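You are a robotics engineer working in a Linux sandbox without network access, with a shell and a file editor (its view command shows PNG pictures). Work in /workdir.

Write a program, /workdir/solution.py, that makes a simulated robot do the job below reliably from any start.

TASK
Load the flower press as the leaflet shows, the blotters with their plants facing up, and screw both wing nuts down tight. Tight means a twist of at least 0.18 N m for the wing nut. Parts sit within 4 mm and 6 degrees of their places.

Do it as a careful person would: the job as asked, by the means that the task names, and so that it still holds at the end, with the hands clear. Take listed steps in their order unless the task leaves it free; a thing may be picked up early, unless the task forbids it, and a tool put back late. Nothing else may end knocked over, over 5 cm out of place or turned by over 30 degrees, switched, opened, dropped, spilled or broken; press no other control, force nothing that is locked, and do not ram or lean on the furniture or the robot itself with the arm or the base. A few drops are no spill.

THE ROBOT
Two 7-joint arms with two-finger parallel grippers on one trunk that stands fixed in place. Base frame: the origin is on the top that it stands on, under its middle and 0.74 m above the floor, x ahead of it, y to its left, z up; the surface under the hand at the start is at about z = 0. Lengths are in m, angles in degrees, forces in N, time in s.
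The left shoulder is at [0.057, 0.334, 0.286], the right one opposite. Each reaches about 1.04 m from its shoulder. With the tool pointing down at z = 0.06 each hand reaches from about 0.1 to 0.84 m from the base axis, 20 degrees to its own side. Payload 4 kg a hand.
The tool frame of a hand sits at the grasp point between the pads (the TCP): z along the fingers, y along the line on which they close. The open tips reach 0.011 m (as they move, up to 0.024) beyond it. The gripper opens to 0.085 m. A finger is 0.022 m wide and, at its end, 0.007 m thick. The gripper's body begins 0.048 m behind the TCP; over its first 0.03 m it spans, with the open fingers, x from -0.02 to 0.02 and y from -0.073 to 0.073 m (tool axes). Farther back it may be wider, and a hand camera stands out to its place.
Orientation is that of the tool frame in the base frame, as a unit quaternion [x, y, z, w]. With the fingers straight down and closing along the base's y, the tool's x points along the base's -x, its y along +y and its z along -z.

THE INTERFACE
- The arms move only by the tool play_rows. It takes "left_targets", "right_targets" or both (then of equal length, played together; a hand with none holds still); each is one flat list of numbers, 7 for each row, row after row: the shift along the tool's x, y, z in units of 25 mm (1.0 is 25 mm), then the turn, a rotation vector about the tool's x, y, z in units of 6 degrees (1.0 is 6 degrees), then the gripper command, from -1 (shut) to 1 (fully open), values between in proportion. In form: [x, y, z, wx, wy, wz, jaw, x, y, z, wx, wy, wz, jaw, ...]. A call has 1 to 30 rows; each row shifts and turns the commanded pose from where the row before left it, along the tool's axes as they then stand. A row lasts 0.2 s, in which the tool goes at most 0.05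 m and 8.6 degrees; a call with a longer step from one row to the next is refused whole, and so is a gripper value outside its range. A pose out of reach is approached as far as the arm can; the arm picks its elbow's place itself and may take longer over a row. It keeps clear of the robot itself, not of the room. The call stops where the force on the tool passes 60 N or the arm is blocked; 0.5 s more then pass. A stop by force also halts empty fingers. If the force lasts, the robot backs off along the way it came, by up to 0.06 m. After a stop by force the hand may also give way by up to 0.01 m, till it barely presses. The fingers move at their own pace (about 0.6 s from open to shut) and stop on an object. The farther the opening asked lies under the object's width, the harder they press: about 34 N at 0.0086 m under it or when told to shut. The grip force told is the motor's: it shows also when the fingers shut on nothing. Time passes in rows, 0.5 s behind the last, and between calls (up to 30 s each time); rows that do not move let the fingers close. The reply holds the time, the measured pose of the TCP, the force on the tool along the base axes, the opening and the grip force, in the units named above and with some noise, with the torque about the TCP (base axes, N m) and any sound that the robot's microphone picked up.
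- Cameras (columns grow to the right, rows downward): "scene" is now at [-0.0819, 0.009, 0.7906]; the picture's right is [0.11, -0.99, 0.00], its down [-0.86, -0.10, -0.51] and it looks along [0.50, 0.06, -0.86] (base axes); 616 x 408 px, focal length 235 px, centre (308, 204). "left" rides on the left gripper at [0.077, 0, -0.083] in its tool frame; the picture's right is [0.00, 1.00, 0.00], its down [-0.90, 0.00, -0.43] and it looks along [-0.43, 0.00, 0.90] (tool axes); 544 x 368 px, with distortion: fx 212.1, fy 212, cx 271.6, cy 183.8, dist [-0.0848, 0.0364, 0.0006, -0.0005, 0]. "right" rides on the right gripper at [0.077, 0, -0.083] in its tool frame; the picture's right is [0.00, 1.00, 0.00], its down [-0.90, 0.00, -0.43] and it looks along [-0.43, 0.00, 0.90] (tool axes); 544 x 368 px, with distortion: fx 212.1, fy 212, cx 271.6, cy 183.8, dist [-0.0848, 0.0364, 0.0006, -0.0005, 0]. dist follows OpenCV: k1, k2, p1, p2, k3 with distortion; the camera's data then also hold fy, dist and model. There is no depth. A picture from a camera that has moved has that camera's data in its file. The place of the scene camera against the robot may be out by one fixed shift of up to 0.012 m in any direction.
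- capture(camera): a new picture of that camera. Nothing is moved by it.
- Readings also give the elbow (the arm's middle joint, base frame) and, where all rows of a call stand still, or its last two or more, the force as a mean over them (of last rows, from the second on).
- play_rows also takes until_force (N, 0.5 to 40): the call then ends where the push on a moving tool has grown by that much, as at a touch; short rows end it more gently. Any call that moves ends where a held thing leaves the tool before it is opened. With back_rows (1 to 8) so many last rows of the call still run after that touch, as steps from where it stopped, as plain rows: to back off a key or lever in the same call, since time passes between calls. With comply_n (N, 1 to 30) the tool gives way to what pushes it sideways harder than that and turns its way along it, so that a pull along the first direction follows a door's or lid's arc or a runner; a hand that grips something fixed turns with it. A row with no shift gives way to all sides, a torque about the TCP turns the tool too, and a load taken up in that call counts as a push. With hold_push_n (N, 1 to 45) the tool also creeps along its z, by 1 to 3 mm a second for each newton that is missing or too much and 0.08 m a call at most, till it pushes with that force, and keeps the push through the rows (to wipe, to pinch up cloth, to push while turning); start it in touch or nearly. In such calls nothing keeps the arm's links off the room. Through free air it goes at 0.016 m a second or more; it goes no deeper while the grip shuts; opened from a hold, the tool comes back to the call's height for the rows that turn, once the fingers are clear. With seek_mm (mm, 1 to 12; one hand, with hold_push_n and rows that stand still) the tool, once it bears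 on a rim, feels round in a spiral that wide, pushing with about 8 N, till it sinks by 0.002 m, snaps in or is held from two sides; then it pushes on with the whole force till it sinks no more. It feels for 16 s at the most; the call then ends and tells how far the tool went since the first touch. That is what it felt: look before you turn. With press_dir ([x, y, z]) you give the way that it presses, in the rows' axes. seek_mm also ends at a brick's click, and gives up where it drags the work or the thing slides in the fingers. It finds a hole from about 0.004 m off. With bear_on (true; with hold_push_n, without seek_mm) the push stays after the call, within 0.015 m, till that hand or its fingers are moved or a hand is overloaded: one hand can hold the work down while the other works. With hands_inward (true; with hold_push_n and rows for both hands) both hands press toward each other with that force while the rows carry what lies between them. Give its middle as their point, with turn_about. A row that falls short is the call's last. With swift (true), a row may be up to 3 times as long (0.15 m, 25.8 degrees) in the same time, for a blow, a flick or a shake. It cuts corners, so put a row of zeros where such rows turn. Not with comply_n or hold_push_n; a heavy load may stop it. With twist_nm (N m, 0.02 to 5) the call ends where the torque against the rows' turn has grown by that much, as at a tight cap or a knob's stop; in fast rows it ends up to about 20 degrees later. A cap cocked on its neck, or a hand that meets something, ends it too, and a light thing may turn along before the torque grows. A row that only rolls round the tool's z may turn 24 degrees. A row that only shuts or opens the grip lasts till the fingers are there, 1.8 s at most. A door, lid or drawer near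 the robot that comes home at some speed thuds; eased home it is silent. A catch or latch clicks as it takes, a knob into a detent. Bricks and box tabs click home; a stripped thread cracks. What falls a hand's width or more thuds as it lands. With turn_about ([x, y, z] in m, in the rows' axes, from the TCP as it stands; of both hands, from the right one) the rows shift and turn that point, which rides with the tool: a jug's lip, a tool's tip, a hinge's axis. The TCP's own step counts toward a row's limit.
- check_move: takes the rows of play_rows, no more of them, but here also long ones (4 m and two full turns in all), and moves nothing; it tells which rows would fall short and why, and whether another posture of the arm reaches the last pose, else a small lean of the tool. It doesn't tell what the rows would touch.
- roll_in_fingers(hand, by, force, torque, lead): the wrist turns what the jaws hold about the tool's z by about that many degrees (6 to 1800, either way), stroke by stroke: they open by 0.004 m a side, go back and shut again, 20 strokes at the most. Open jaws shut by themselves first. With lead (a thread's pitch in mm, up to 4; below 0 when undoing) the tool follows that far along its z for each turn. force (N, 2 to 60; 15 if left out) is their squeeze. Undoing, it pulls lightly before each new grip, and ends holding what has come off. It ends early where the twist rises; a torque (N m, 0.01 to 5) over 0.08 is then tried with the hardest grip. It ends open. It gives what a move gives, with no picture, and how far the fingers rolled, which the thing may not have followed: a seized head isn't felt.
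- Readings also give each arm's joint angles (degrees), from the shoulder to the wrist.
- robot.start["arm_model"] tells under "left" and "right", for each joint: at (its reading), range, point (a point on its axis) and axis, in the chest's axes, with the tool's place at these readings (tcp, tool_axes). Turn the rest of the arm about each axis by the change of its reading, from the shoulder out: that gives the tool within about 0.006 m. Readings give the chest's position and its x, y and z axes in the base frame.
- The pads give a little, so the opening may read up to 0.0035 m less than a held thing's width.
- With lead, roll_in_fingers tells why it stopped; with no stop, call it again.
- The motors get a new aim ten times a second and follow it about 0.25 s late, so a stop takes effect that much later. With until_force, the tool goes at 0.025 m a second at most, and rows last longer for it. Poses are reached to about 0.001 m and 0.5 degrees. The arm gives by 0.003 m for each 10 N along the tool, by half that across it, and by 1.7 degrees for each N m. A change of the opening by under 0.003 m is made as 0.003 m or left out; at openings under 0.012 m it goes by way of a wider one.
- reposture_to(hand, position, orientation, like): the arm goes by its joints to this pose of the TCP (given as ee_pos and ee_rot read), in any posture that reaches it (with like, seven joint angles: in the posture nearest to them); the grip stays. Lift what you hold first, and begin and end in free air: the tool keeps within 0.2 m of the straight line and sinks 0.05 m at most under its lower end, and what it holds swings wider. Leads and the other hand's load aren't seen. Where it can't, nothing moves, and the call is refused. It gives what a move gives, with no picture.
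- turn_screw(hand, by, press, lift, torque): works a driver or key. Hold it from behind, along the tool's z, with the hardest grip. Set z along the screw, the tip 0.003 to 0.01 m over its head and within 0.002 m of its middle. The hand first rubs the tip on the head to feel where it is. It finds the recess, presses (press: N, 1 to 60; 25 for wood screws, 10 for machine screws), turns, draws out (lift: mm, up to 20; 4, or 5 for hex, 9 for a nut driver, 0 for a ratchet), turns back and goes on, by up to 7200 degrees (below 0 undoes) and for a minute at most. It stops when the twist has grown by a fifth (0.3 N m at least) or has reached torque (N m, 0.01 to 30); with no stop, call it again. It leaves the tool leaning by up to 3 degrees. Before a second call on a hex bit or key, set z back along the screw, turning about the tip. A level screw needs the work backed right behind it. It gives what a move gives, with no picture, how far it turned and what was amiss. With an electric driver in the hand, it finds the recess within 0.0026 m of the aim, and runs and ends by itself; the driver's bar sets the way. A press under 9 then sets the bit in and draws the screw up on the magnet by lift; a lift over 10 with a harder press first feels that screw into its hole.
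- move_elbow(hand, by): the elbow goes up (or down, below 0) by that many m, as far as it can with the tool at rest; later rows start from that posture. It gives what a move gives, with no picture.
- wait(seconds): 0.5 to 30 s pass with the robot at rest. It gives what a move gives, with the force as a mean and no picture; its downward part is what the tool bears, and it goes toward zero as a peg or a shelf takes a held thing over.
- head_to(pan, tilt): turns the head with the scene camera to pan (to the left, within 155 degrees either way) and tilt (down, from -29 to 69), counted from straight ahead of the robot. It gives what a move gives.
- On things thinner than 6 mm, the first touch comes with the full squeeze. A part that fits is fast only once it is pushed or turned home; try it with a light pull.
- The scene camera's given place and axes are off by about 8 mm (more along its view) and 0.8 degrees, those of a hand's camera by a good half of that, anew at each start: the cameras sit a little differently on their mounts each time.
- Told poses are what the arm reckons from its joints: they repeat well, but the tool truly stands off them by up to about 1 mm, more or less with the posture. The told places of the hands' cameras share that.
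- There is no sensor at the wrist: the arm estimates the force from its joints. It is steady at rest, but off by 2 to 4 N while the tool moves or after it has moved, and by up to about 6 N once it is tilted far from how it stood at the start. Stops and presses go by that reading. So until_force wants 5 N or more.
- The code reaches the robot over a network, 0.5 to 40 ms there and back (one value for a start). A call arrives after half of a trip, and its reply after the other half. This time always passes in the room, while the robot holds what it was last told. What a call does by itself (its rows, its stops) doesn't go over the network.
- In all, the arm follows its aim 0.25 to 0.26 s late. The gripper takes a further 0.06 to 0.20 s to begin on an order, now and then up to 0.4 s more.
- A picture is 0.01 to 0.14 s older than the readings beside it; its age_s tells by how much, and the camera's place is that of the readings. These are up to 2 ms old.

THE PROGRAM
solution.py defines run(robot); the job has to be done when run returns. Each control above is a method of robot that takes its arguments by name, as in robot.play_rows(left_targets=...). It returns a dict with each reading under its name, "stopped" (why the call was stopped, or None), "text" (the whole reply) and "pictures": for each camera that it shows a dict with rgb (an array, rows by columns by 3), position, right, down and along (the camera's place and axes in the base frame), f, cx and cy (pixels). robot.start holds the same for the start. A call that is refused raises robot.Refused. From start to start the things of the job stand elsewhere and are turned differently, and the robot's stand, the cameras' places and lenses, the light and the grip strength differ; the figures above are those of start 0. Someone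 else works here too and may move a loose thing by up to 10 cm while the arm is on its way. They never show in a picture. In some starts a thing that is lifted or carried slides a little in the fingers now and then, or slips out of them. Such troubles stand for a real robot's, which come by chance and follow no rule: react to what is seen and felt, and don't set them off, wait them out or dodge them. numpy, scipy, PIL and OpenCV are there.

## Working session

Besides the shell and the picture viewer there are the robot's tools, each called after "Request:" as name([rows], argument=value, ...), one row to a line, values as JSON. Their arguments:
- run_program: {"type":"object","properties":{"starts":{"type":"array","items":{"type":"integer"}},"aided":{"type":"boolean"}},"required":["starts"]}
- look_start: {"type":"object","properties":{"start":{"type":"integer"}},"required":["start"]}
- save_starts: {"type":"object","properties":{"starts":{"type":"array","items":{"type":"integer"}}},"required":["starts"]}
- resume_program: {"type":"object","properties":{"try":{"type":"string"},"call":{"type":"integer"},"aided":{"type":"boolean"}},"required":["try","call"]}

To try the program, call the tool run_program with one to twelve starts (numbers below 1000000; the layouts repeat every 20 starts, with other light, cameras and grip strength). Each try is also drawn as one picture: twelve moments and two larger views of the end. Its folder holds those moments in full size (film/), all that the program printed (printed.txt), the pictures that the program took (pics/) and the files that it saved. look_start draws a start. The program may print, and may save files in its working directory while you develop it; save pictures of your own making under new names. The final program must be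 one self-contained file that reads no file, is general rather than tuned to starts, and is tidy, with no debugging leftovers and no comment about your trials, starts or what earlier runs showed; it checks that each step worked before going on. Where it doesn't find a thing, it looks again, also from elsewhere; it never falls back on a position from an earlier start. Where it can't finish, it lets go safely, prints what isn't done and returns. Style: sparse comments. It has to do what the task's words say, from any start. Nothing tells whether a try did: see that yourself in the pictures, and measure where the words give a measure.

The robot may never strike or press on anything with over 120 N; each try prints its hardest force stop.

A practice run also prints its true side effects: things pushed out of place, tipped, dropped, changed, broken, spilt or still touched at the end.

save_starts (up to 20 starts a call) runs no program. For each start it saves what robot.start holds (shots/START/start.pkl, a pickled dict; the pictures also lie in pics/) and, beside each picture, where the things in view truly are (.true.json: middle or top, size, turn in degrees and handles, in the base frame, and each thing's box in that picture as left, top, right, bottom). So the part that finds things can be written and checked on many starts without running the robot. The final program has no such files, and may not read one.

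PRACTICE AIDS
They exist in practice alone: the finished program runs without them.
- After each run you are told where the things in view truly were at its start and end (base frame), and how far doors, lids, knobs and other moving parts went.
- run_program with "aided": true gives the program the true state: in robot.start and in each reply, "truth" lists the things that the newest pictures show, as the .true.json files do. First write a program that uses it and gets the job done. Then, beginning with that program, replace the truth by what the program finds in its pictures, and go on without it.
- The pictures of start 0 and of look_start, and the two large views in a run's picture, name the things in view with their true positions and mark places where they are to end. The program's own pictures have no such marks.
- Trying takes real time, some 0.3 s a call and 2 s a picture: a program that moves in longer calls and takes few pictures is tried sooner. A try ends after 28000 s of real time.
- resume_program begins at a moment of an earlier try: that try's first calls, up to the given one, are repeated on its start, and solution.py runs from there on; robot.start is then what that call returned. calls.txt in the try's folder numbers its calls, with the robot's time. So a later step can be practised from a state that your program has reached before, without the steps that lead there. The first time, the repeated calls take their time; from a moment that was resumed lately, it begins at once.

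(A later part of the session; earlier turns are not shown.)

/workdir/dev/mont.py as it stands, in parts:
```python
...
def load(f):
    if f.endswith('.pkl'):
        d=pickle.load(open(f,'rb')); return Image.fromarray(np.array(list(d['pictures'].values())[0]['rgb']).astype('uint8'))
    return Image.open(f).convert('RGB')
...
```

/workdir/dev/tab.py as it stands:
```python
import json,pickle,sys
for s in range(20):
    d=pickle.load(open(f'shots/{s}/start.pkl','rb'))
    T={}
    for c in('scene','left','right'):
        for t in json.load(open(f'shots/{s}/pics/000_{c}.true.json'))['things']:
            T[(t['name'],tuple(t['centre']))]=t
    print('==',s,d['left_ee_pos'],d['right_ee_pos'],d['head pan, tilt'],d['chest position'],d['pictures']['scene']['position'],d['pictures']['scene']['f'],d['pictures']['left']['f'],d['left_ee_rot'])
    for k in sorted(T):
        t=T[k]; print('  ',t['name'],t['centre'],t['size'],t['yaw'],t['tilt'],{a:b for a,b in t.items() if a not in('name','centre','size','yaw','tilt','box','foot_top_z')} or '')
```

```bash
cd /workdir/dev && cat p3.py
```

```text
# ---------------------------------------------------------------- arms

class Room:
    """The tall things that hands and loads keep away from."""

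    def __init__(self):
        self.posts = [(0.0, 0.0, 0.055, 0.17), (-0.07, 0.0, 0.06, 0.8)]  # x, y, radius, height
        self.faces = ConvexHull(STAND).equations
        self.leaflet = None

    def clearance(self, points):
        x, y, z = np.reshape(points, (-1, 3)).T
        gaps = [np.maximum(np.hypot(x - px, y - py) - radius, z - height).min()
                for px, py, radius, height in self.posts]
        if self.leaflet is not None:
            local = apply(inverse(self.leaflet), np.reshape(points, (-1, 3)))
            gaps.append((local @ self.faces[:, :3].T + self.faces[:, 3]).max(axis=1).min())
        return min(gaps)


class Arm:
    TRAVEL_HEIGHT = 0.11
    PARK_HEIGHT = 0.33

    def __init__(self, robot, side, room):
        self.robot, self.side, self.room = robot, side, room
        self.outward = 1 if side == 'left' else -1
        self.state = robot.start
        joints = np.array(robot.start['arm_model'][side]['point']) + robot.start['chest position']
        self.shoulder = np.array([*joints[0][:2], joints[1][2]])
        room.posts.append((*self.shoulder[:2], 0.05, 0.4))
        self.middle = np.eye(4)  # between the fingers, from the told TCP
        self.aim = self.pose
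        self.opening = OPEN
        self.load = np.empty((0, 3))
        self.from_camera = place(inverse(camera_pose(robot.start['pictures'][side])) @ self.pose)
        self.mount = np.eye(4)
        self.press = None  # as this arm reckons it
        self.table_colour = None
        self.parked = False

    def read(self, name):
        return self.state[f'{self.side}_{name}']

    @property
    def pose(self):
        pose = shift(*self.read('ee_pos'))
        pose[:3, :3] = Rotation.from_quat(self.read('ee_rot')).as_matrix()
        return pose @ self.middle

    @property
    def gap(self):
        return self.read('finger_gap')

    def reach_margin(self, tool):
        stretch = np.linalg.norm(apply(tool, (0, 0, -WRIST)) - self.shoulder)
        return min(stretch - 0.238, 0.728 - stretch)

    def azimuth(self, tool):
        return bearing(apply(tool, (0, 0, -WRIST)) - self.shoulder)

    def roll(self, tool):
        """The tool's yaw counted from the middle of the wrist's range."""
        return wrap(swing_and_yaw(tool)[1] - self.azimuth(tool))

    def clearance(self, tools, gap):
        outline = np.vstack([hand_outline(gap), self.load])
        return self.room.clearance([apply(tool, outline) for tool in tools])

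    def strain(self, tools, gap):
        """How awkward these poses are for this arm; infinite where it cannot take them."""
        margin = min(map(self.reach_margin, tools))
        roll = max(abs(self.roll(tool)) for tool in tools)
        if margin < 0 or roll > 160:
            return np.inf
        clearance = self.clearance(tools, gap)
        if clearance < 0.002:
            return np.inf
        return 2 * ramp(margin, 0.025, 0) + 4 * ramp(clearance, 0.02, 0) + (roll / 120) ** 4

    def rows(self, poses):
        rows, last = [], self.aim
        for pose in poses:
            step = self.middle @ inverse(last) @ pose @ inverse(self.middle)
            rows += [*place(step) / 0.025, *rotation_of(step) / 6, self.opening / OPEN * 2 - 1]
            last = pose
        return {f'{self.side}_targets': [float(value) for value in rows]}

    def play(self, poses, **limits):
        """Follow the poses, one a row. False where the arm stopped or fell short."""
        self.parked = False
        for first in range(0, len(poses), 30):
            part = poses[first:first + 30]
            self.state = self.robot.play_rows(**self.rows(part), **limits)
            self.aim = part[-1]
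            miss = inverse(self.aim) @ self.pose
            short = np.linalg.norm(place(miss)) > 0.003 or np.linalg.norm(rotation_of(miss)) > 1.5
            if self.state['stopped'] or (short and 'out of reach' in self.state['text']):
                self.aim = self.pose
                return False
        return True

    def line(self, goal, step=0.025, degrees=7.0, **limits):
        start, way = self.aim, place(goal) - place(self.aim)
        rotation = rotation_of(inverse(start) @ goal)
        count = int(max(np.linalg.norm(way) / step, np.linalg.norm(rotation) / degrees)) + 1
        return self.play([shift(*way * part) @ start @ turn(*rotation * part)
                          for part in np.arange(1, count + 1) / count], **limits)

    def rise(self, height, step=0.02):
        return self.line(shift(z=height) @ self.aim, step)

    def rest(self):
        self.state = self.robot.wait(seconds=0.5)

    def settle(self, goal, within=0.0005):
        """Come down to a pose in free air; rise and come again to trim away what the joints' friction leaves."""
        trim = np.eye(4)
        for _ in range(4):
            above = shift(z=0.008) @ goal
            if not self.line(above @ trim, 0.015):
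                raise Setback('the arm does not get to its place')
            self.aim = above
            self.line(goal, 0.005)
            self.rest()
            miss = inverse(self.pose) @ goal
            offset, rotation = place(miss), rotation_of(miss)
            if np.linalg.norm(offset * (1, 1, 0.5)) < within and np.abs(rotation * (0.5, 0.5, 1)).max() < 0.3:
                break
            trim = shift(*0.8 * offset) @ turn(*0.6 * rotation)

    def grip(self, opening):
        self.opening = opening
        self.play([self.aim] * 5)

    def sweep(self, start, goal, bulge):
        """Poses on an arc round the shoulder, with the wrist turning through its own range."""
        ends = []
        for tool in (start, goal):
            out = place(tool) - self.shoulder
            swing, _ = swing_and_yaw(tool)
            ends.append(np.r_[np.hypot(*out[:2]), bearing(out), tool[2, 3],
                              self.azimuth(tool) + self.roll(tool), swing])
        wound = -self.outward * self.read('joint angles')[6]
        ends[0][3] += 360 * round((wound - self.roll(start)) / 360)
        change = ends[1] - ends[0]
        arc = np.radians(change[1]) * (max(ends[0][0], ends[1][0]) + abs(bulge))
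        length = np.linalg.norm([abs(change[0]) + 3 * abs(bulge), arc, change[2]])
        count = int(max(length / 0.03, np.linalg.norm(change[3:]) / 7)) + 1
        poses = []
        for part in np.arange(1, count + 1) / count:
            radius, azimuth, z, yaw, *swing = ends[0] + part * change
            out = apply(turn(z=azimuth), (radius + bulge * np.sin(np.pi * part), 0, 0))
            poses.append(shift(*(self.shoulder + out)[:2], z) @ turn(*swing) @ pointing_down((0, 0, 0), yaw))
        return poses

    def route(self, goal):
        def column(tool, height):
            count = int(np.ceil(max(height - tool[2, 3], 0) / 0.025))
            return [shift(z=dz) @ tool for dz in np.linspace(0, height - tool[2, 3], count + 1)]

        floor = self.TRAVEL_HEIGHT if self.room.leaflet is not None else self.PARK_HEIGHT
        best, best_room = None, -np.inf
        enough = min(0.025, self.clearance([self.aim, goal], self.gap) - 0.002)
        for height, bulge in product((floor, 0.2, self.PARK_HEIGHT), (0, -0.06, 0.06, -0.14)):
            up, down = column(self.aim, max(height, floor)), column(goal, max(height, floor))
            poses = up[1:] + self.sweep(up[-1], down[-1], bulge) + down[-2::-1]
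            room = min(self.clearance(poses, self.gap), enough)
            room += min(min(map(self.reach_margin, poses)) + 0.002, 0)
            if room > best_room:
                best, best_room = poses, room
            if room >= enough:
                break
        return best

    def can_reach(self, *goals):
        poses = self.route(goals[0])
        poses = poses[::-(len(poses) // 24 + 1)][::-1] + list(goals[1:])
        return 'fall short' not in self.robot.check_move(**self.rows(poses))['text']

    def raise_elbow(self):
        """The arm's small errors repeat when it always works in the same posture."""
        self.state = self.robot.move_elbow(hand=self.side, by=0.3)

    def travel(self, goal):
        if self.parked:
            self.play(self.route(self.high_over(goal)))
        if not self.play(self.route(goal)):
            if self.state['stopped']:
                raise Setback('the move was stopped')
            self.raise_elbow()
            if not self.play(self.route(goal)):
                raise Setback('the arm does not get there')
        self.raise_elbow()
        if np.linalg.norm(place(self.pose) - place(goal)) > 0.002:
            self.aim = self.pose
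            self.line(goal)

    def overlook(self, azimuth, radius):
        """A pose above everything on the table."""
        out = self.shoulder + apply(turn(z=azimuth), (radius, 0, 0))
        return pointing_down((*out[:2], self.PARK_HEIGHT), azimuth)

    def high_over(self, tool):
        radius = np.clip(np.hypot(*(place(tool) - self.shoulder)[:2]), 0.2, 0.6)
        return self.overlook(bearing(place(tool) - self.shoulder), radius) @ turn(z=-np.clip(self.roll(tool), -150, 150))

    def park(self):
        if self.parked:
            return
        home = self.overlook(85 * self.outward, 0.36)
        self.travel(self.high_over(self.aim))
        self.travel(home)
        if self.read('joint angles')[0] > 0:
            self.unwind(shift(z=0.1) @ home)
        self.parked = True

    def unwind(self, pose):
        """Bring a shoulder that works backwards round to the plain posture."""
        self.line(pose)
        with suppress(self.robot.Refused):
            self.state = self.robot.reposture_to(
                hand=self.side, position=place(pose).tolist(), like=[-85, 10, 0, 85, 0, 85, 0],
                orientation=Rotation.from_matrix(pose[:3, :3]).as_quat().tolist())
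            self.aim = self.pose

    def lower(self, goal):
        return self.line(goal, 0.005, until_force=12)

    def look(self):
        self.rest()
        picture = self.robot.capture(camera=self.side)['pictures'][self.side]
        # The camera's told place strays from the tool's, so it is reckoned from the tool.
        position = self.read('ee_pos') - camera_pose(picture)[:3, :3] @ self.from_camera
        view = View({**picture, 'position': position}, self.mount, self.table_colour, self.pose)
        self.table_colour = view.table_colour
        return view
```

```bash
cd /workdir/dev && cat p4.py; cat dbg.py; cat ed.py L S
```

```text
# ---------------------------------------------------------------- holds

@dataclass
class Hold:
    tool: np.ndarray  # in the thing's frame
    width: float
    wide: float  # the opening with which the fingers go round the thing
    tight: float  # the opening asked for to grip it
    cost: float


LEANS = (0, 10, -10, 20, -20, 30, -30, 40, -40)


def by_tips(point, yaw, lean, width):
    """A tool pose with the lowest corner of the fingertips at the height of this point."""
    rise = 0.011 * abs(np.sin(np.radians(lean)))
    return shift(z=rise) @ pointing_down(point, yaw, lean) @ shift(z=-tip_reach(width))


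def sheet_holds(kind, pose):
    width, depth = 2 * SHEET_HALF[1], min(THICKNESS[kind] + 0.0045, 0.011)
    squeeze = 0.0045 if kind == 'top board' else 0.003
    for along, yaw, lean in product((0, 0.012, -0.012, 0.024, -0.024, 0.04, -0.04), (0, 180), LEANS):
        tool = by_tips((along, 0, -depth), yaw, lean, width)
        lowest = min(apply(pose @ tool, fingertips(gap))[:, 2].min() for gap in (width, width + 0.008))
        yield Hold(shift(z=max(0.0005 - lowest, 0)) @ tool, width, width + 0.008, width - squeeze,
                   abs(lean) / 15 + (along / 0.03) ** 2)


def nut_holds():
    for yaw, lean in product((0, 180), LEANS):
        back = apply(turn(z=yaw), (0.008 * lean / 40, 0, 0.003))
        yield Hold(by_tips(back, yaw, lean, HUB_WIDTH), HUB_WIDTH, 0.024, 0.0, abs(lean) / 15)


def corners(kind):
    if kind in THICKNESS:
        return np.vstack([box(x, SHEET_HALF[1], -THICKNESS[kind], 0) for x in (0.04, SHEET_HALF[0])])
    return box(WING_SPAN / 2, 0.009, 0, 0.018)


def drift(before, after):
    """How far a sheet's holes have moved between two poses."""
    holes = [(-BOLT_X, 0, 0), (BOLT_X, 0, 0)]
    return np.linalg.norm((apply(after, holes) - apply(before, holes)) * (1, 1, 0.35), axis=1).max()


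def feel_round(step):
    """Offsets to try one after the other: none, then on two rings."""
    rings = [(0, 0)] + [(1, angle) for angle in (0, 180, 60, 240, 120, 300)]
    rings += [(1.8, angle) for angle in (0, 180, 45, 225, 90, 270, 135, 315)]
    return [shift(*apply(turn(z=angle), (ring * step, 0, 0))) for ring, angle in rings]


# ---------------------------------------------------------------- the job

@dataclass
class Carry:
    """A thing in a hand: where it sits in the tool's frame, where it was taken and where it is to go."""
    arm: Arm
    kind: str
    hold: Hold
    seat: np.ndarray
    source: np.ndarray
    target: np.ndarray


class Job:
    def __init__(self, robot):
        self.robot, self.room = robot, Room()
        self.arms = [Arm(robot, side, self.room) for side in ('left', 'right')]
        self.views = []
        self.press = None
        self.level = FRAME_TOP
        self.carry = None
        self.wings = {}

    def use(self, arm):
        for other in self.arms:
            if other is not arm:
                other.park()

    def overviews(self):
        """New pictures of the table, first from the head and then from the hands."""
        self.use(None)
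        for pan in (0, 30):
            self.robot.head_to(pan=pan, tilt=60)
            self.views.append(View(self.robot.capture(camera='scene')['pictures']['scene']))
            yield self.views[-1]
        middle = shift(0.4) if self.press is None else self.press
        for arm in sorted(self.arms, key=lambda arm: apart(shift(*arm.shoulder), middle)):
            for swing, radius in ((0, 0.4), (35, 0.45), (-35, 0.45), (0, 0.58), (-65, 0.35)):
                pose = arm.overlook(min(bearing(place(middle) - arm.shoulder) + swing, 100), radius)
                if arm.strain([pose], OPEN) < 1:
                    self.use(arm)
                    arm.travel(pose)
                    self.views.append(arm.look())
                    yield self.views[-1]

    def find_press(self):
        for view in self.overviews():
            for press in view.scan(SHAPES['press'], shift(0.3), 0.8, 0.65)[:1]:
                self.press = press
                for leaflet in view.scan(SHAPES['leaflet'], press, 0.4, 0.8)[:1]:
                    self.room.leaflet = fit([view], SHAPES['leaflet'], leaflet, LEVEL, (12, 8, 4))[0]
                for arm in self.arms:
                    self.calibrate(arm)
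                if self.workers():
                    return
        raise Setback('the press is not to be seen')

    def calibrate(self, arm):
        """Find the press and the true mount of the hand's camera together, from four sides."""
        poses = []
        for roll, aside, height in ((-120, 0.05, 0.13), (-40, -0.05, 0.16), (40, 0.05, 0.16), (120, -0.05, 0.13)):
            above = pointing_down((*place(self.press)[:2], height), bearing(place(self.press) - arm.shoulder) + roll)
            poses += [pose for pose in (above @ shift(y=y) for y in (aside, -aside, 0))
                      if arm.strain([pose], OPEN) < 2.5][:1]
        if len(poses) < 3:
            return
        self.use(arm)
        views, arm.opening = [], 0
        for pose in poses:
            if arm.can_reach(pose):
                arm.travel(pose)
                views.append(arm.look())
        if len(views) < 3:
            return
        guess, = views[0].scan(SHAPES['press'], self.press, 0.06)[:1] or [self.press]
        press, agreement = fit(views, SHAPES['press'], guess, LEVEL, (20, 10, 5, 3, 2), (8, 8, 8, 0.7, 0.7, 0.7))
        if agreement > 0.7:
            arm.mount, arm.press = views[0].mount, press
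            aside = shift(y=np.median([view.finger_middle() for view in views]))
            arm.middle, arm.aim = arm.middle @ aside, arm.aim @ aside
            if self.room.leaflet is not None:
                leaflet = shift(*place(press) - place(self.press)) @ self.room.leaflet
                self.room.leaflet = fit(views, SHAPES['leaflet'], leaflet, (3, 5, 0, 0, 0, 1), (8, 4))[0]
            self.press = press

    def workers(self):
        return [arm for arm in self.arms if arm.press is not None]

    def choose(self, kind, pose, targets, view, spoiled):
        """The easiest way for one arm to take a thing from this pose to one of its targets in the press."""
        options = []
        for hold in sheet_holds(kind, pose) if kind in THICKNESS else nut_holds():
            grasp = pose @ hold.tool
            cost = hold.cost + 3 * sum(apart(grasp, other) < 0.008 for other in spoiled)
            if view is not None:
                cost += 6 * view.clutter(apply(grasp, fingertips(hold.wide)))
            for arm in self.workers():
                taking = cost + 0.5 * arm.parked + arm.strain([grasp, shift(z=0.09) @ grasp], hold.wide)
                for target in targets if taking < np.inf else ():
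                    giving = arm.press @ target @ hold.tool
                    total = taking + arm.strain([giving, shift(z=0.07) @ giving], hold.wide)
                    options.append((total, Carry(arm, kind, hold, inverse(hold.tool), grasp, arm.press @ target)))
        for total, carry in sorted(options, key=lambda option: option[0])[:60]:
            ends = carry.source, carry.target @ carry.hold.tool
            if total < np.inf:
                self.use(carry.arm)
                if all(carry.arm.can_reach(shift(z=0.07) @ end, end) for end in ends):
                    return carry
        raise Setback(f'the {kind} is out of reach')

    def approach(self, kind, pose, targets, spoiled):
        """Bring a hand over the thing, following it if it was moved. None if it is not there."""
        view, trusted = None, False
        for _ in range(6):
            carry = self.choose(kind, pose, targets, view, spoiled)
            arm, above = carry.arm, shift(z=0.09 if kind in THICKNESS else 0.045) @ carry.source
            step = inverse(arm.aim) @ above
            if trusted and np.linalg.norm(place(step)) < 0.03 and np.linalg.norm(rotation_of(step)) < 12:
                return carry
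            arm.opening = OPEN
            arm.travel(above)
            view = arm.look()
            found, agreement = locate(view, kind, pose)
            if found is None:
                arm.travel(arm.high_over(above))
                found, agreement = locate(arm.look(), kind, pose)
            if found is None:
                break
            pose, trusted = found, agreement > 0.72
        return None

    def find(self, kind, targets, spoiled):
        lying = shift(z=0.014 + THICKNESS[kind] if kind in THICKNESS else 0)
        for view in chain(self.views[::-1], self.overviews()):
            if self.room.leaflet is not None:
                view.blank(apply(self.room.leaflet, STAND))
            for side in self.wings:
                view.blank(apply(self.press, disc(0.025, [0.04, 0.07], side * BOLT_X)))
            for spot in view.scan(SHAPES[kind], self.press, 0.55):
                for seen in self.views:
                    seen.blank(apply(spot @ lying, corners(kind) + np.sign(corners(kind)) * (0.015, 0.015, 0)))
                with suppress(Setback):
                    carry = self.approach(kind, spot @ lying, targets, spoiled)
                    if carry is not None:
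                        return carry
        raise Setback(f'no {kind} is to be seen within reach')

    def fetch(self, kind, targets, spoiled):
        carry = self.find(kind, targets, spoiled)
        arm, hold = carry.arm, carry.hold
        arm.opening = hold.wide
        arm.settle(shift(z=0.05) @ carry.source)
        spoiled.append(carry.source)
        if not arm.lower(carry.source):
            if arm.pose[2, 3] - carry.source[2, 3] > 0.5 * THICKNESS.get(kind, 0.005):
                raise Setback(f'something is in the way of the fingers at the {kind}')
            arm.rise(0.002)
        arm.grip(hold.tight)
        if abs(arm.gap - hold.width) > 0.002:
            raise Setback(f'the fingers missed the {kind}')
        spoiled.pop()
        carry.seat = inverse(arm.pose) @ carry.source @ carry.seat
        carry.seat[1, 3] = 0
        self.carry, arm.load = carry, apply(carry.seat, corners(kind))
        arm.rise(0.03, 0.006)
        return carry

    def let_go(self):
        arm = self.carry.arm
        arm.grip(self.carry.hold.wide + 0.004)
        self.carry, arm.load = None, np.empty((0, 3))
        arm.rise(0.06, 0.012)

    def back_off(self):
        """Put back whatever is held and free the hands."""
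        if self.carry is not None:
            arm = self.carry.arm
            arm.rest()
            if arm.gap > self.carry.hold.tight + 0.0015:
                with suppress(Setback):
                    arm.travel(shift(z=0.05) @ self.carry.source)
                    arm.lower(shift(z=0.001) @ self.carry.source)
            self.let_go()
        for arm in self.arms:
            if arm.pose[2, 3] < arm.TRAVEL_HEIGHT:
                arm.grip(min(max(arm.opening, arm.gap + 0.008), OPEN))
                arm.rise(0.06)
            arm.opening = OPEN

    def reseat(self):
        """Look how the sheet now sits in the fingers; tells how far it has slid."""
        carry = self.carry
        view, shape = carry.arm.look(), SHAPES[carry.kind]
        if carry.arm.gap < carry.hold.tight + 0.0015:
            raise Setback(f'the {carry.kind} slipped out of the fingers')
        before = view.tool @ carry.seat
        fits = [fit([view], shape, before, GRIPPED, (3, 2))]
        if fits[0][1] < 0.8:
            for along, pitch, reaches in product(range(-15, 16, 3), (-6, -2, 2, 6), ((3, 2), (12, 6, 3, 2))):
                fits.append(fit([view], shape, before @ turn(y=pitch) @ shift(along / 1000), GRIPPED, reaches))
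        pose, agreement = max(fits, key=lambda result: result[1])
        self.note = agreement, len(fits), before, pose
        if agreement < 0.55:
            raise Setback(f'the {carry.kind} sits badly in the fingers')
        carry.seat = inverse(view.tool) @ pose
        return drift(before, pose)

    def thread_sheet(self):
        """Bring the held sheet down over both bolts until the fingertips are just clear of the stack."""
        carry, arm = self.carry, self.carry.arm

        def at(underside):
            lift = underside + THICKNESS[carry.kind] - carry.target[2, 3]
            return shift(z=lift) @ carry.target @ offsets[0] @ inverse(carry.seat)

        offsets = feel_round(0.0015)
        arm.travel(at(0.1))
        self.reseat()
        for _ in range(9):
            arm.line(at(0.08))
            arm.settle(at(BOLT_TOP + 0.004))
            if self.reseat() > 0.0008:
                continue
            if arm.lower(at(BOLT_TOP - 0.009)) and self.reseat() < 0.0015:
                tips = apply(arm.aim, fingertips(carry.hold.width))[:, 2].min()
                arm.lower(shift(z=self.level + 0.001 - min(tips, BOLT_TOP - 0.009)) @ arm.aim)
                return
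            arm.rise(0.02, 0.005)
            offsets.pop(0)
        raise Setback(f'the {carry.kind} does not go onto the bolts')

    def view_press(self):
        options = [(arm, pointing_down((*place(arm.press)[:2], 0.13), bearing(arm.press[:, 0]) + flip))
                   for arm in self.workers() for flip in (0, 180)]
        arm, pose = min(options, key=lambda option: option[0].strain(option[1:], OPEN) + 5 * option[0].parked
                        + np.linalg.norm(rotation_of(inverse(option[0].aim) @ option[1])) / 60)
        self.use(arm)
        arm.opening = OPEN
        arm.travel(pose)
        return arm, arm.look()

    def on_top(self, kind):
        """Whether a sheet of this kind lies in its place on the stack."""
        arm, view = self.view_press()
        due = arm.press @ shift(z=self.level + THICKNESS[kind])
        pose, agreement = fit([view], SHAPES[kind], due, (2, 2, 2, 1, 1, 1), (3, 2))
        return view.match(SHAPES[kind], due) > 0.6 and agreement > 0.5 and drift(due, pose) < 0.0035

    def lay(self, kind, spoiled, again):
        if not (again and self.on_top(kind)):
            self.fetch(kind, [shift(z=self.level + THICKNESS[kind]) @ turn(z=flip) for flip in (0, 180)], spoiled)
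            self.thread_sheet()
            self.let_go()
            if not self.on_top(kind):
                raise Setback(f'the {kind} does not lie in its place')
        self.level += THICKNESS[kind]

    def start_nut(self, side, spoiled, again):
        """Set a nut onto a bolt; where it catches, it sinks until the threads meet."""
        targets = [shift(side * BOLT_X, 0, THREAD_START) @ turn(z=yaw) for yaw in range(0, 360, 30)]
        carry = self.fetch('wing nut', targets, spoiled)
        arm = carry.arm
        arm.look()
        arm.travel(shift(z=0.045) @ carry.target @ inverse(carry.seat))
        for offset in feel_round(0.0015)[:7]:
            home = carry.target @ offset @ inverse(carry.seat)
            arm.settle(shift(z=BOLT_TOP - THREAD_START + 0.004) @ home, 0.0003)
            arm.look()
            if arm.gap < HUB_WIDTH - 0.003:
                raise Setback('the wing nut slipped out of the fingers')
            arm.lower(shift(z=-0.0005) @ home)
            if (arm.pose @ carry.seat)[2, 3] < (BOLT_TOP + THREAD_START) / 2:
                self.wings[side] = bearing(carry.target[:, 0])
                self.let_go()
                return
            arm.rise(0.006, 0.006)
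        raise Setback('the wing nut does not go onto the bolt')

    def tighten(self, side, spoiled, again):
        """Turn a nut in half turns until its wings twist back and pry at the softly closed fingers."""
        def at(arm, roll):
            spot = apply(arm.press, (side * BOLT_X, 0, foot + 0.0035 + tip_reach(HUB_WIDTH)))
            return pointing_down(spot, bearing(spot - arm.shoulder) + roll)

        def swing(first, last, **limits):
            rolls = np.linspace(first, last, int(abs(last - first) / 7.6) + 2)[1:]
            arm.play([at(arm, roll) for roll in rolls], **limits)
            return arm.roll(arm.aim)

        foot = THREAD_START
        arm = min(self.workers(), key=lambda arm: arm.strain([at(arm, roll) for roll in (-90, 0, 90)], 0.044) + 0.5 * arm.parked)
        roll = wrap(self.wings[side] - bearing(at(arm, 20)[:, 0]), 180) + 20
        self.use(arm)
        arm.opening = 0.044
        arm.travel(shift(z=0.035) @ at(arm, roll))
        arm.settle(shift(z=0.025) @ at(arm, roll))
        arm.lower(at(arm, roll))
        for _ in range(80):
            arm.grip(HUB_WIDTH - 0.003)
            roll = swing(roll, -70, twist_nm=0.6)
            arm.rest()
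            for _ in range(8):
                if arm.gap < HUB_WIDTH + 0.0007:
                    break
                if arm.gap > HUB_WIDTH + 0.0035 or arm.read('gripper_force') > 19:
                    arm.grip(0.044)
                    arm.rise(0.05)
                    arm.look()
                    return
                roll = swing(roll, roll - 7, twist_nm=0.6)
                arm.rest()
            self.wings[side] = bearing(arm.pose[:, 0]) + 20
            if roll < -60:
                arm.grip(0.044)
                foot = max(foot - PITCH / 2, self.level)
                roll = swing(roll, roll + 195)
        raise Setback('the wing nut does not get tight')

    def attempt(self, step, *what):
        spoiled = []
        for count in range(6):
            try:
                return step(*what, spoiled, count > 0) if what else step()
            except (Setback, self.robot.Refused) as setback:
                print(f'Setback: {setback}')
                self.back_off()
        raise Setback('giving up')


def run(robot):
    job = Job(robot)
    steps = [('find the press', job.find_press)]
    steps += [(f'lay the {kind} (layer {number})', job.lay, kind) for number, kind in enumerate(LAYERS, 1)]
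    for name, side in (('first', -1), ('second', 1)):
        steps += [(f'set the {name} wing nut on its bolt', job.start_nut, side),
                  (f'tighten the {name} wing nut', job.tighten, side)]
    try:
        while steps:
            job.attempt(*steps[0][1:])
            steps.pop(0)
    except Setback:
        print('Not done: ' + '; '.join(name for name, *_ in steps))
    else:
        print('The press is loaded and both wing nuts are tight.')
    with suppress(Setback):
        job.use(None)


# ================= development logging (not part of the final program)
import pickle as _pk, time as _time, traceback as _tb
np.set_printoptions(precision=2, suppress=True, linewidth=200)
_log = open('log.txt', 'w'); _S = dict(n=0, t=0, truth=[], pics=[])
def _six(p): return np.r_[place(p) * 1000, rotation_of(p)]
def _L(*a): print('%6.1f' % _S['t'], *a, file=_log, flush=True)
def _pp(p): return None if p is None else '(%.1f %.1f %.1f yaw %.1f tilt %.1f)' % (*place(p) * 1000, bearing(p[:, 0]), tilt_of(p))
def _tp(p): return '(%.1f %.1f %.1f yaw %.1f lean %.1f)' % (*place(p) * 1000, swing_and_yaw(p)[1], 180 - tilt_of(p))
def _wrap(owner, name, before=None, after=None):
    g = owner is None; f = globals()[name] if g else getattr(owner, name)
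    def w(*a, **k):
        if before: before(*a, **k)
        try: r = f(*a, **k)
        except Setback as e: _L('  SETBACK in', name, e); raise
        if after: after(r, *a, **k)
        return r
    globals().__setitem__(name, w) if g else setattr(owner, name, w)
class _Robot:
    def __init__(s, r): s.r = r; s.start = r.start; s.Refused = r.Refused
    def __getattr__(s, n):
        def f(**k):
            r = getattr(s.r, n)(**k); _S['n'] += 1; _S['t'] = r.get('t', _S['t'])
            if r.get('truth'): _S['truth'] = r['truth']
            if r.get('stopped') or (n != 'move_elbow' and 'out of reach' in r.get('text', '')) or 'fall short' in r.get('text', '') or any(w in r.get('text', '') for w in ('sound', 'thud', 'crack', 'hear')) or n == 'reposture_to':
                _L('   call', _S['n'], n, r.get('stopped'), '|', ' '.join(l for l in r['text'].split('\n') if not l.startswith(('left_', 'right_', 'chest', 'head', 't:')))[:330])
            if n == 'capture': _S['last'] = r['pictures'][k['camera']]
            return r
        return f
def _saw(r, v, picture, mount=np.eye(4), table_colour=None, tool=None):
    v.number = len(_S['pics']); _S['pics'].append(dict(picture=picture, mount=mount, tool=tool, truth=_S['truth'], call=_S['n']))
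def _near(p):
    T = [t for t in _S['truth'] if 'rest' not in t['name'] and 'bottom' not in t['name']]
    if p is None or not T: return ''
    t = min(T, key=lambda t: np.linalg.norm(t['centre'] - place(p))); return 'TRUE %s %s yaw %s tilt %s z %s' % (t['name'], t['centre'] , t['yaw'], t['tilt'], t['foot_top_z'])
_wrap(View, '__init__', after=_saw)
_wrap(Arm, 'look', after=lambda v, a: _L('  look', v.number, a.side, _tp(a.pose), 'gap', a.gap, 'j', a.read('joint angles'), 'call', _S['n'], _near(a.pose @ shift(z=0.018)) if a.opening == 0 and a.press is not None else ''))
_wrap(Arm, 'lower', after=lambda r, a, g, *k: _L('  lower', r, _tp(a.pose), 'miss', _six(inverse(g) @ a.pose), 'F', a.read('wrist_force')))
_wrap(Arm, 'grip', after=lambda r, a, o: _S.get('quiet') or _L('  grip %.4f' % o, a.gap, a.read('gripper_force')))
_wrap(Arm, 'play', after=lambda r, a, p, **k: 'twist_nm' in k and _L('  stroke', r, 'roll %.0f z %.1f' % (a.roll(a.pose), a.pose[2, 3] * 1000), 'gap', a.gap, 'grip', a.read('gripper_force'), 'M', a.read('moment'), 'F', a.read('wrist_force'), 'j', a.read('joint angles')))
_wrap(None, 'locate', after=lambda r, v, k, *a: _L('  locate', k, _pp(r[0]), 'q %.2f' % r[1], 'match %.2f' % v.match(SHAPES[k], r[0]) if r[0] is not None and k in THICKNESS else '', _near(r[0])))
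_wrap(None, 'fit', after=lambda r, v, s, p, *a, **k: (_S.__setitem__('fit', (r, v, s, p)), s is SHAPES['press'] and _S.__setitem__('pq', round(r[1], 2))))
_wrap(Job, 'calibrate', after=lambda r, j, a: _L('calibrated', a.side, _S.get('pq'), _pp(a.press), _six(a.mount), 'leaflet', _pp(j.room.leaflet)))
_wrap(Job, 'choose', after=lambda c, j, k, p, *a: _L('  choose', c.arm.side, 'for', _pp(p), 'grasp', _tp(c.source), 'roll %.0f' % c.arm.roll(c.source), 'give roll %.0f' % c.arm.roll(c.target @ c.hold.tool), 'cost %.1f' % c.hold.cost))
_wrap(Job, 'reseat', after=lambda r, j, *a: _L('  reseat %.2f' % (r * 1000), 'q %.2f n %d' % j.note[:2], _six(inverse(j.note[2]) @ j.note[3]), _pp(j.note[3]), _near(j.note[3])))
_wrap(View, 'finger_middle', after=lambda r, v: _L('  middle %.2f' % (r * 1000)))
_wrap(Job, 'on_top', after=lambda r, j, k: _L('  on_top', k, r, 'q %.2f' % _S['fit'][0][1], 'match %.2f' % _S['fit'][1][0].match(SHAPES[k], _S['fit'][3]), _six(inverse(_S['fit'][3]) @ _S['fit'][0][0])))
_wrap(Job, 'attempt', before=lambda j, s, *w: _L('STEP', *w, 'call', _S['n']))
_wrap(Job, 'back_off', before=lambda j: _L('BACK OFF'))
for _n in ('fetch', 'find', 'lay', 'start_nut', 'tighten', 'approach'): _wrap(Job, _n)
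_run = run
def run(robot):
    try: _run(_Robot(robot))
    except Exception: _L(_tb.format_exc()); print(_tb.format_exc()[-900:])
    _pk.dump(_S['pics'], open('views.pkl', 'wb')); print('t', _S['t'], 'calls', _S['n'], 'pics', len(_S['pics']))
def sub(f,a,b,n=1):
    f='/workdir/dev/'+f; s=open(f).read(); assert s.count(a)>=1,('missing',a[:70]); assert n==0 or s.count(a)==n,('count',s.count(a),a[:70]); open(f,'w').write(s.replace(a,b))
def between(f,a,b,new):
    f='/workdir/dev/'+f; s=open(f).read(); i=s.index(a); j=s.index(b,i+1) if b else len(s); open(f,'w').write(s[:i]+new+s[j:])
#!/bin/bash
# L run pattern [width]
grep -hE "$2" /workdir/runs/$1/log.txt | sed -E 's/ j \[[^]]*\]//; s/corrugated |press top //; s/ +/ /g' | cut -c1-${3:-190}
#!/bin/bash
# S run t0 t1 [width]
awk -v a=$2 -v b=$3 '$1>=a && $1<=b' /workdir/runs/$1/log.txt | sed -E 's/corrugated |press top //; s/ +/ /g; s/the force on the tool changed by as much.*/FORCE/; s/the torque grew by.*/TWIST/' | ( [ -z "$J" ] && sed -E 's/ j \[[^]]*\]//' || cat ) | cut -c1-${4:-200}
```

```bash
cd /workdir/dev && ls ../runs | tail -20; python3 tab.py | cut -c1-220 | head -60
```

```text
011_start13
011_start18
011_start2
011_start9
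012_start0
013_start0
014_start0
015_start0
016_start0
016_start1
016_start2
016_start3
017_start10
017_start13
017_start18
017_start4
017_start5
017_start6
017_start8
017_start9Traceback (most recent call last):
  File "/workdir/dev/tab.py", line 3, in <module>
    d=pickle.load(open(f'shots/{s}/start.pkl','rb'))
                  ~~~~^^^^^^^^^^^^^^^^^^^^^^^^^^^^^
FileNotFoundError: [Errno 2] No such file or directory: 'shots/0/start.pkl'
```

```bash
cd /workdir/dev && cat common.py show.py zoom.py stats.py tab.py
```

```text
import sys,pickle,json,glob,numpy as np,cv2
sys.path.insert(0,'/workdir/dev')
from mont import mont
from PIL import Image, ImageDraw
def proj(p,pts):
    R=np.array([p['right'],p['down'],p['along']]); c=(np.array(pts,float).reshape(-1,3)-p['position'])@R.T
    K=np.array([[p['f'],0,p['cx']],[0,p.get('fy',p['f']),p['cy']],[0,0,1]])
    return cv2.projectPoints(c,np.zeros(3),np.zeros(3),K,np.array(p.get('dist',[0]*5),float))[0].reshape(-1,2),c[:,2]
def data(s): return pickle.load(open(f'/workdir/runs/011_start{s}/data.pkl','rb'))
STARTS=(0,2,9,10,13,18)
exec(open('/workdir/dev/p1.py').read()+'\n'+open('/workdir/dev/p2.py').read())
np.set_printoptions(precision=2,suppress=True,linewidth=170)
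KIND={'corrugated card':'card','daisy blotter':'daisy blotter','fern blotter':'fern blotter','press top board':'top board','wing nut':'wing nut','press bottom board':'press','flower press leaflet':'leaflet'}
def tpose(t):
    k=KIND[t['name']]; z=t['centre'][2]+THICKNESS[k]/2 if k in THICKNESS else 0
    if k in THICKNESS and t['tilt']==0: z=t['foot_top_z'][1]
    return shift(*t['centre'][:2],z)@turn(z=t['yaw'])
def six(p): return np.r_[place(p)*1000,rotation_of(p)]
def draw(view,items,sc=3,crop=None,label=''):
    im=cv2.resize(view.rgb.clip(0,255).astype('uint8'),None,fx=sc,fy=sc,interpolation=cv2.INTER_CUBIC); allp=[]
    for pose,parts in items:
        if not len(parts): continue
        pts,n=view.outline(pose,parts); px=(view.project(apply(pose,pts))+.5)*sc-.5; allp+=list(px)
        for p in px: cv2.circle(im,(int(round(p[0])),int(round(p[1]))),1,(0,0,255),-1)
    im=Image.fromarray(im)
    if crop and allp:
        c=(np.min(allp,0)+np.max(allp,0))/2; im=im.crop((c[0]-crop[0]/2,c[1]-crop[1]/2,c[0]+crop[0]/2,c[1]+crop[1]/2))
    ImageDraw.Draw(im).text((5,5),label,fill=(255,0,0))
    return im
def views(run):
    return pickle.load(open(glob.glob(f'/workdir/runs/{run}/views.pkl')[0],'rb'))
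def mkview(d,tc=None):
    return View(d['picture'],d['mount'],tc if tc is not None else np.log([140,160,120.]),d['tool'])
from common import *
V=views(sys.argv[1]); cols=int(sys.argv[2]); sc=float(sys.argv[3]); ims=[]
for n in sys.argv[4:]:
    im=Image.fromarray(np.array(V[int(n)]['picture']['rgb']).astype('uint8')); ImageDraw.Draw(im).text((5,5),n,fill=(255,0,0)); ims.append(im)
mont(ims,'/tmp/m.png',cols,sc)
from common import *
V=views(sys.argv[1]); box_=eval(sys.argv[2]); sc=float(sys.argv[3]); ims=[]
for n in sys.argv[4:]:
    im=Image.fromarray(np.array(V[int(n)]['picture']['rgb']).astype('uint8')).crop(box_); ImageDraw.Draw(im).text((1,1),n,fill=(255,0,0)); ims.append(im)
mont(ims,'/tmp/m.png',min(len(ims),max(1,int(1500/sc/(box_[2]-box_[0])))),sc)
import re,glob,sys,numpy as np,collections
D=collections.defaultdict(list)
for p in sys.argv[1:]:
  for f in glob.glob(f'/workdir/runs/{p}_start*/log.txt'):
    L=open(f).read(); r=f.split('/')[-2]
    for k,t,q,m in re.findall(r'on_top (.*) (True|False) q (\S+) match (\S+)',L): D['on_top',k,t].append((float(q),float(m),r))
    for k,q,m in re.findall(r'locate ([a-z ]*) \(.*\) q (\S+) (?:match (\S+))?',L): D['locate',k].append((float(q),float(m or 0),r))
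for k,v in sorted(D.items()):
    a=np.array([x[:2] for x in v]); print(k,len(v),'q',np.percentile(a[:,0],[0,10,50,100]).round(2),'m',np.percentile(a[:,1],[0,10,50,100]).round(2),v[a[:,0].argmin()][2],v[a[:,1].argmin()][2])
import json,pickle,sys
for s in range(20):
    d=pickle.load(open(f'shots/{s}/start.pkl','rb'))
    T={}
    for c in('scene','left','right'):
        for t in json.load(open(f'shots/{s}/pics/000_{c}.true.json'))['things']:
            T[(t['name'],tuple(t['centre']))]=t
    print('==',s,d['left_ee_pos'],d['right_ee_pos'],d['head pan, tilt'],d['chest position'],d['pictures']['scene']['position'],d['pictures']['scene']['f'],d['pictures']['left']['f'],d['left_ee_rot'])
    for k in sorted(T):
        t=T[k]; print('  ',t['name'],t['centre'],t['size'],t['yaw'],t['tilt'],{a:b for a,b in t.items() if a not in('name','centre','size','yaw','tilt','box','foot_top_z')} or '')
```

```bash
cd /workdir && cat > dev/gaps.py <<'E'
import json,pickle,numpy as np,cv2
def rect(t):
    a=np.radians(t['yaw']); R=np.array([[np.cos(a),-np.sin(a)],[np.sin(a),np.cos(a)]]); return R,np.array(t['centre'][:2]),np.array(t['size'][:2])/2
def dist(p,t):
    R,c,h=rect(t); o=np.abs((p-c)@R)-h; return np.linalg.norm(np.maximum(o,0),axis=-1)
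for s in range(20):
    T={}
    for c in('scene','left','right'):
        for t in json.load(open(f'shots/{s}/pics/000_{c}.true.json'))['things']: T[(t['name'],tuple(t['centre']))]=t
    T=list(T.values())
    if s==4:
        for t in T: print('   ',t['name'],t['centre'],t['size'],t['yaw'],t['foot_top_z'])
    out=[]
    for t in T:
        if t['name'] in('corrugated card','daisy blotter','fern blotter','press top board'):
            R,c,h=rect(t)
            pts=np.array([(x,y) for x in np.linspace(-.011,.011,5) for y in(-.027,.027)])@R.T+c
            d=[(dist(pts,u).min(),u['name']) for u in T if u is not t and np.linalg.norm(np.array(u['centre'][:2])-c)>0.02]
            out.append((round(min(d)[0]*1000),t['name'][-8:],min(d)[1][-14:]))
    print(s,len(T),sorted(out)[:3])
E
python3 dev/gaps.py
```

```text
0 16 [(0, 'op board', 'sheet rest'), (0, 'ted card', 'sheet rest'), (0, 'ted card', 'sheet rest')]
1 15 [(0, 'ted card', 'sheet rest'), (0, 'ted card', 'sheet rest'), (0, 'ted card', 'sheet rest')]
2 14 [(0, 'ted card', 'sheet rest'), (0, 'ted card', 'sheet rest'), (0, 'ted card', 'sheet rest')]
3 16 [(0, 'ted card', 'sheet rest'), (0, 'ted card', 'sheet rest'), (0, 'ted card', 'sheet rest')]
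    corrugated card [0.238, 0.283, 0.016] [0.17, 0.054, 0.004] -84.0 [0.014, 0.018]
    daisy blotter [0.307, -0.252, 0.016] [0.17, 0.054, 0.003] -102.0 [0.014, 0.017]
    corrugated card [0.395, -0.271, 0.016] [0.17, 0.054, 0.004] -102.0 [0.014, 0.018]
    fern blotter [0.327, 0.291, 0.016] [0.17, 0.054, 0.003] -84.0 [0.014, 0.017]
    corrugated card [0.219, -0.234, 0.016] [0.17, 0.054, 0.004] -102.0 [0.014, 0.018]
    press top board [0.396, 0.271, 0.02] [0.17, 0.054, 0.012] -75.0 [0.014, 0.026]
    wing nut [0.104, -0.085, 0.009] [0.033, 0.018, 0.018] -147.0 [0.0, 0.018]
    wing nut [0.192, -0.037, 0.009] [0.033, 0.018, 0.018] 153.0 [0.0, 0.018]
    flower press leaflet [0.591, 0.063, 0.133] [0.42, 0.193, 0.265] -89.0 [0.0, 0.265]
    round mold tube [0.4, -0.47, 0.038] [0.044, 0.044, 0.075] -90.0 [0.0, 0.075]
    sheet rest [0.307, -0.252, 0.007] [0.102, 0.262, 0.014] -102.0 [0.0, 0.014]
    six-sided mold tube [0.295, -0.43, 0.038] [0.051, 0.044, 0.075] -98.0 [0.0, 0.075]
    press bottom board [0.33, 0.01, 0.032] [0.17, 0.054, 0.054] -90.0 [0.005, 0.059]
    square mold tube [0.305, -0.515, 0.038] [0.044, 0.044, 0.075] -78.0 [0.0, 0.075]
    sheet rest [0.328, 0.291, 0.007] [0.102, 0.262, 0.014] -84.0 [0.0, 0.014]
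4 15 [(0, 'op board', 'sheet rest'), (0, 'ted card', 'sheet rest'), (0, 'ted card', 'sheet rest')]
5 15 [(0, 'op board', 'sheet rest'), (0, 'ted card', 'sheet rest'), (0, 'ted card', 'sheet rest')]
6 13 [(0, 'ted card', 'sheet rest'), (0, 'ted card', 'sheet rest'), (36, ' blotter', 'orrugated card')]
7 13 [(0, 'op board', 'sheet rest'), (0, 'ted card', 'sheet rest'), (0, 'ted card', 'sheet rest')]
8 14 [(0, 'op board', 'sheet rest'), (0, 'ted card', 'sheet rest'), (0, 'ted card', 'sheet rest')]
9 16 [(0, 'ted card', 'sheet rest'), (0, 'ted card', 'sheet rest'), (0, 'ted card', 'sheet rest')]
10 16 [(0, 'ted card', 'sheet rest'), (0, 'ted card', 'sheet rest'), (0, 'ted card', 'sheet rest')]
11 15 [(0, 'op board', 'sheet rest'), (0, 'ted card', 'sheet rest'), (0, 'ted card', 'sheet rest')]
12 15 [(0, 'ted card', 'sheet rest'), (0, 'ted card', 'sheet rest'), (0, 'ted card', 'sheet rest')]
13 13 [(0, 'ted card', 'sheet rest'), (0, 'ted card', 'sheet rest'), (0, 'ted card', 'sheet rest')]
14 15 [(0, 'ted card', 'sheet rest'), (0, 'ted card', 'sheet rest'), (0, 'ted card', 'sheet rest')]
15 16 [(0, 'op board', 'sheet rest'), (0, 'ted card', 'sheet rest'), (0, 'ted card', 'sheet rest')]
16 15 [(0, 'ted card', 'sheet rest'), (0, 'ted card', 'sheet rest'), (0, 'ted card', 'sheet rest')]
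17 14 [(0, 'op board', 'sheet rest'), (0, 'ted card', 'sheet rest'), (0, 'ted card', 'sheet rest')]
18 15 [(0, 'op board', 'sheet rest'), (0, 'ted card', 'sheet rest'), (0, 'ted card', 'sheet rest')]
19 15 [(0, 'op board', 'sheet rest'), (0, 'ted card', 'sheet rest'), (0, 'ted card', 'sheet rest')]
```

```bash
cd /workdir/dev && ./L 017_start4 "STEP|SETBACK|lower|grip|choose|locate" 200 | sed -n 30,80p
```

```text
 252.4 choose left for (325.2 302.7 17.0 yaw 90.0 tilt 0.0) grasp (325.2 302.7 29.8 yaw -90.0 lean 0.0) roll -84 give roll -40 cost 0.0
 258.4 locate fern blotter (326.7 290.8 18.4 yaw 96.4 tilt 0.4) q 0.95 match 0.65 TRUE fern blotter [0.327, 0.291, 0.016] yaw -84.0 tilt 0 z [0.014, 0.017]
 258.4 choose left for (326.7 290.8 18.4 yaw 96.4 tilt 0.4) grasp (328.0 278.9 31.2 yaw -83.6 lean 0.4) roll -73 give roll -39 cost 0.2
 267.9 lower False (332.2 278.6 41.8 yaw -83.5 lean 1.6) miss [ 0.87 -4.16 -10.56 1.21 0.31 -0.13] F [-2.7, -0.5, 6.4]
 267.9 SETBACK in fetch something is in the way of the fingers at the fern blotter
 267.9 SETBACK in lay something is in the way of the fingers at the fern blotter
 269.6 grip 0.0714 0.0719 0.0
 289.1 choose right for (325.2 302.7 17.0 yaw 90.0 tilt 0.0) grasp (325.2 302.7 29.8 yaw 90.0 lean 0.0) roll 23 give roll 39 cost 0.0
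 307.1 locate fern blotter (326.3 291.6 18.5 yaw 97.5 tilt 0.3) q 0.91 match 0.70 TRUE fern blotter [0.326, 0.291, 0.016] yaw -83.0 tilt 0 z [0.014, 0.017]
 307.1 choose right for (326.3 291.6 18.5 yaw 97.5 tilt 0.3) grasp (326.3 291.5 31.3 yaw 97.5 lean 0.3) roll 31 give roll 39 cost 0.0
 316.6 lower True (331.6 293.3 41.5 yaw 97.3 lean 1.1) miss [ 1.13 5.49 -10.23 -1.05 0.15 0.25] F [5.9, -1.4, 9.4]
 318.5 grip 0.0510 0.0541 1.3
 325.2 SETBACK in reseat the fern blotter slipped out of the fingers
 325.2 SETBACK in lay the fern blotter slipped out of the fingers
 328.1 grip 0.0660 0.0663 0.0
 348.6 choose right for (315.3 302.7 17.0 yaw 102.0 tilt 0.0) grasp (315.3 302.7 29.8 yaw 102.0 lean 0.0) roll 34 give roll 39 cost 0.0
 367.0 locate fern blotter (317.7 289.8 18.5 yaw 103.7 tilt 0.5) q 0.96 match 0.74 TRUE fern blotter [0.318, 0.289, 0.016] yaw -77.0 tilt 0 z [0.014, 0.017]
 367.0 choose right for (317.7 289.8 18.5 yaw 103.7 tilt 0.5) grasp (317.7 289.6 31.3 yaw 103.7 lean 0.5) roll 36 give roll 39 cost 0.0
 376.6 lower True (323.4 291.6 41.3 yaw 103.6 lean 1.5) miss [ 0.62 6.07 -9.99 -1.15 0.17 0.05] F [4.4, 0.1, 10.5]
 378.9 grip 0.0510 0.0545 2.8
 385.7 SETBACK in reseat the fern blotter slipped out of the fingers
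 385.7 SETBACK in lay the fern blotter slipped out of the fingers
 388.6 grip 0.0660 0.0663 0.1
 408.6 choose right for (305.4 297.8 17.0 yaw 102.0 tilt 0.0) grasp (305.4 297.8 29.8 yaw 102.0 lean 0.0) roll 33 give roll 39 cost 0.0
 426.0 locate fern blotter (302.6 285.9 18.6 yaw 103.8 tilt 0.4) q 0.95 match 0.80 TRUE fern blotter [0.303, 0.285, 0.016] yaw -76.0 tilt 0 z [0.014, 0.017]
 426.0 choose right for (302.6 285.9 18.6 yaw 103.8 tilt 0.4) grasp (302.7 285.8 31.4 yaw 103.8 lean 0.4) roll 35 give roll 39 cost 0.0
 438.5 lower False (306.5 287.9 43.5 yaw 103.6 lean 0.7) miss [ 1.15 4.15 -12.14 -0.74 0.24 0.13] F [-0.5, -0.3, 2.4]
 438.5 SETBACK in fetch something is in the way of the fingers at the fern blotter
 438.5 SETBACK in lay something is in the way of the fingers at the fern blotter
 440.2 grip 0.0707 0.0709 0.0
 462.7 choose right for (305.4 297.8 17.0 yaw 102.0 tilt 0.0) grasp (305.4 297.8 29.8 yaw 102.0 lean 0.0) roll 33 give roll 39 cost 0.0
 479.8 locate fern blotter (303.0 286.8 18.4 yaw 103.7 tilt 0.5) q 0.95 match 0.82 TRUE fern blotter [0.303, 0.286, 0.016] yaw -76.0 tilt 0 z [0.014, 0.017]
 479.8 choose right for (303.0 286.8 18.4 yaw 103.7 tilt 0.5) grasp (300.2 298.4 31.3 yaw 103.7 lean 0.5) roll 35 give roll 38 cost 0.2
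 492.0 lower False (303.7 300.0 43.4 yaw 103.1 lean 1.1) miss [ 0.8 3.7 -12.15 -0.95 0.54 0.62] F [-0.3, 0.3, 0.3]
 492.0 SETBACK in fetch something is in the way of the fingers at the fern blotter
 492.0 SETBACK in lay something is in the way of the fingers at the fern blotter
 493.7 grip 0.0707 0.0709 0.1
 517.2 choose right for (305.4 302.7 17.0 yaw 102.0 tilt 0.0) grasp (302.9 314.5 29.8 yaw 102.0 lean 0.0) roll 33 give roll 38 cost 0.2
 534.4 locate fern blotter (302.9 287.7 18.5 yaw 103.7 tilt 0.8) q 0.98 match 0.78 TRUE fern blotter [0.303, 0.287, 0.016] yaw -76.0 tilt 0 z [0.014, 0.017]
 534.4 choose right for (302.9 287.7 18.5 yaw 103.7 tilt 0.8) grasp (305.6 275.9 31.2 yaw 103.7 lean 0.8) roll 36 give roll 40 cost 0.2
 537.8 locate fern blotter (303.0 287.2 18.1 yaw 103.7 tilt 0.4) q 0.98 match 0.80 TRUE fern blotter [0.303, 0.287, 0.016] yaw -76.0 tilt 0 z [0.014, 0.017]
 537.8 choose right for (303.0 287.2 18.1 yaw 103.7 tilt 0.4) grasp (305.8 275.4 30.7 yaw 103.7 lean 0.4) roll 36 give roll 40 cost 0.2
 547.7 lower False (310.4 276.8 42.5 yaw 103.3 lean 1.7) miss [ 0.29 4.86 -11.72 -1.31 0.29 0.36] F [1.2, 0.3, 1.5]
 547.7 SETBACK in fetch something is in the way of the fingers at the fern blotter
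 547.7 SETBACK in lay something is in the way of the fingers at the fern blotter
 549.4 grip 0.0707 0.0709 0.1
 550.8 SETBACK in attempt giving up
```

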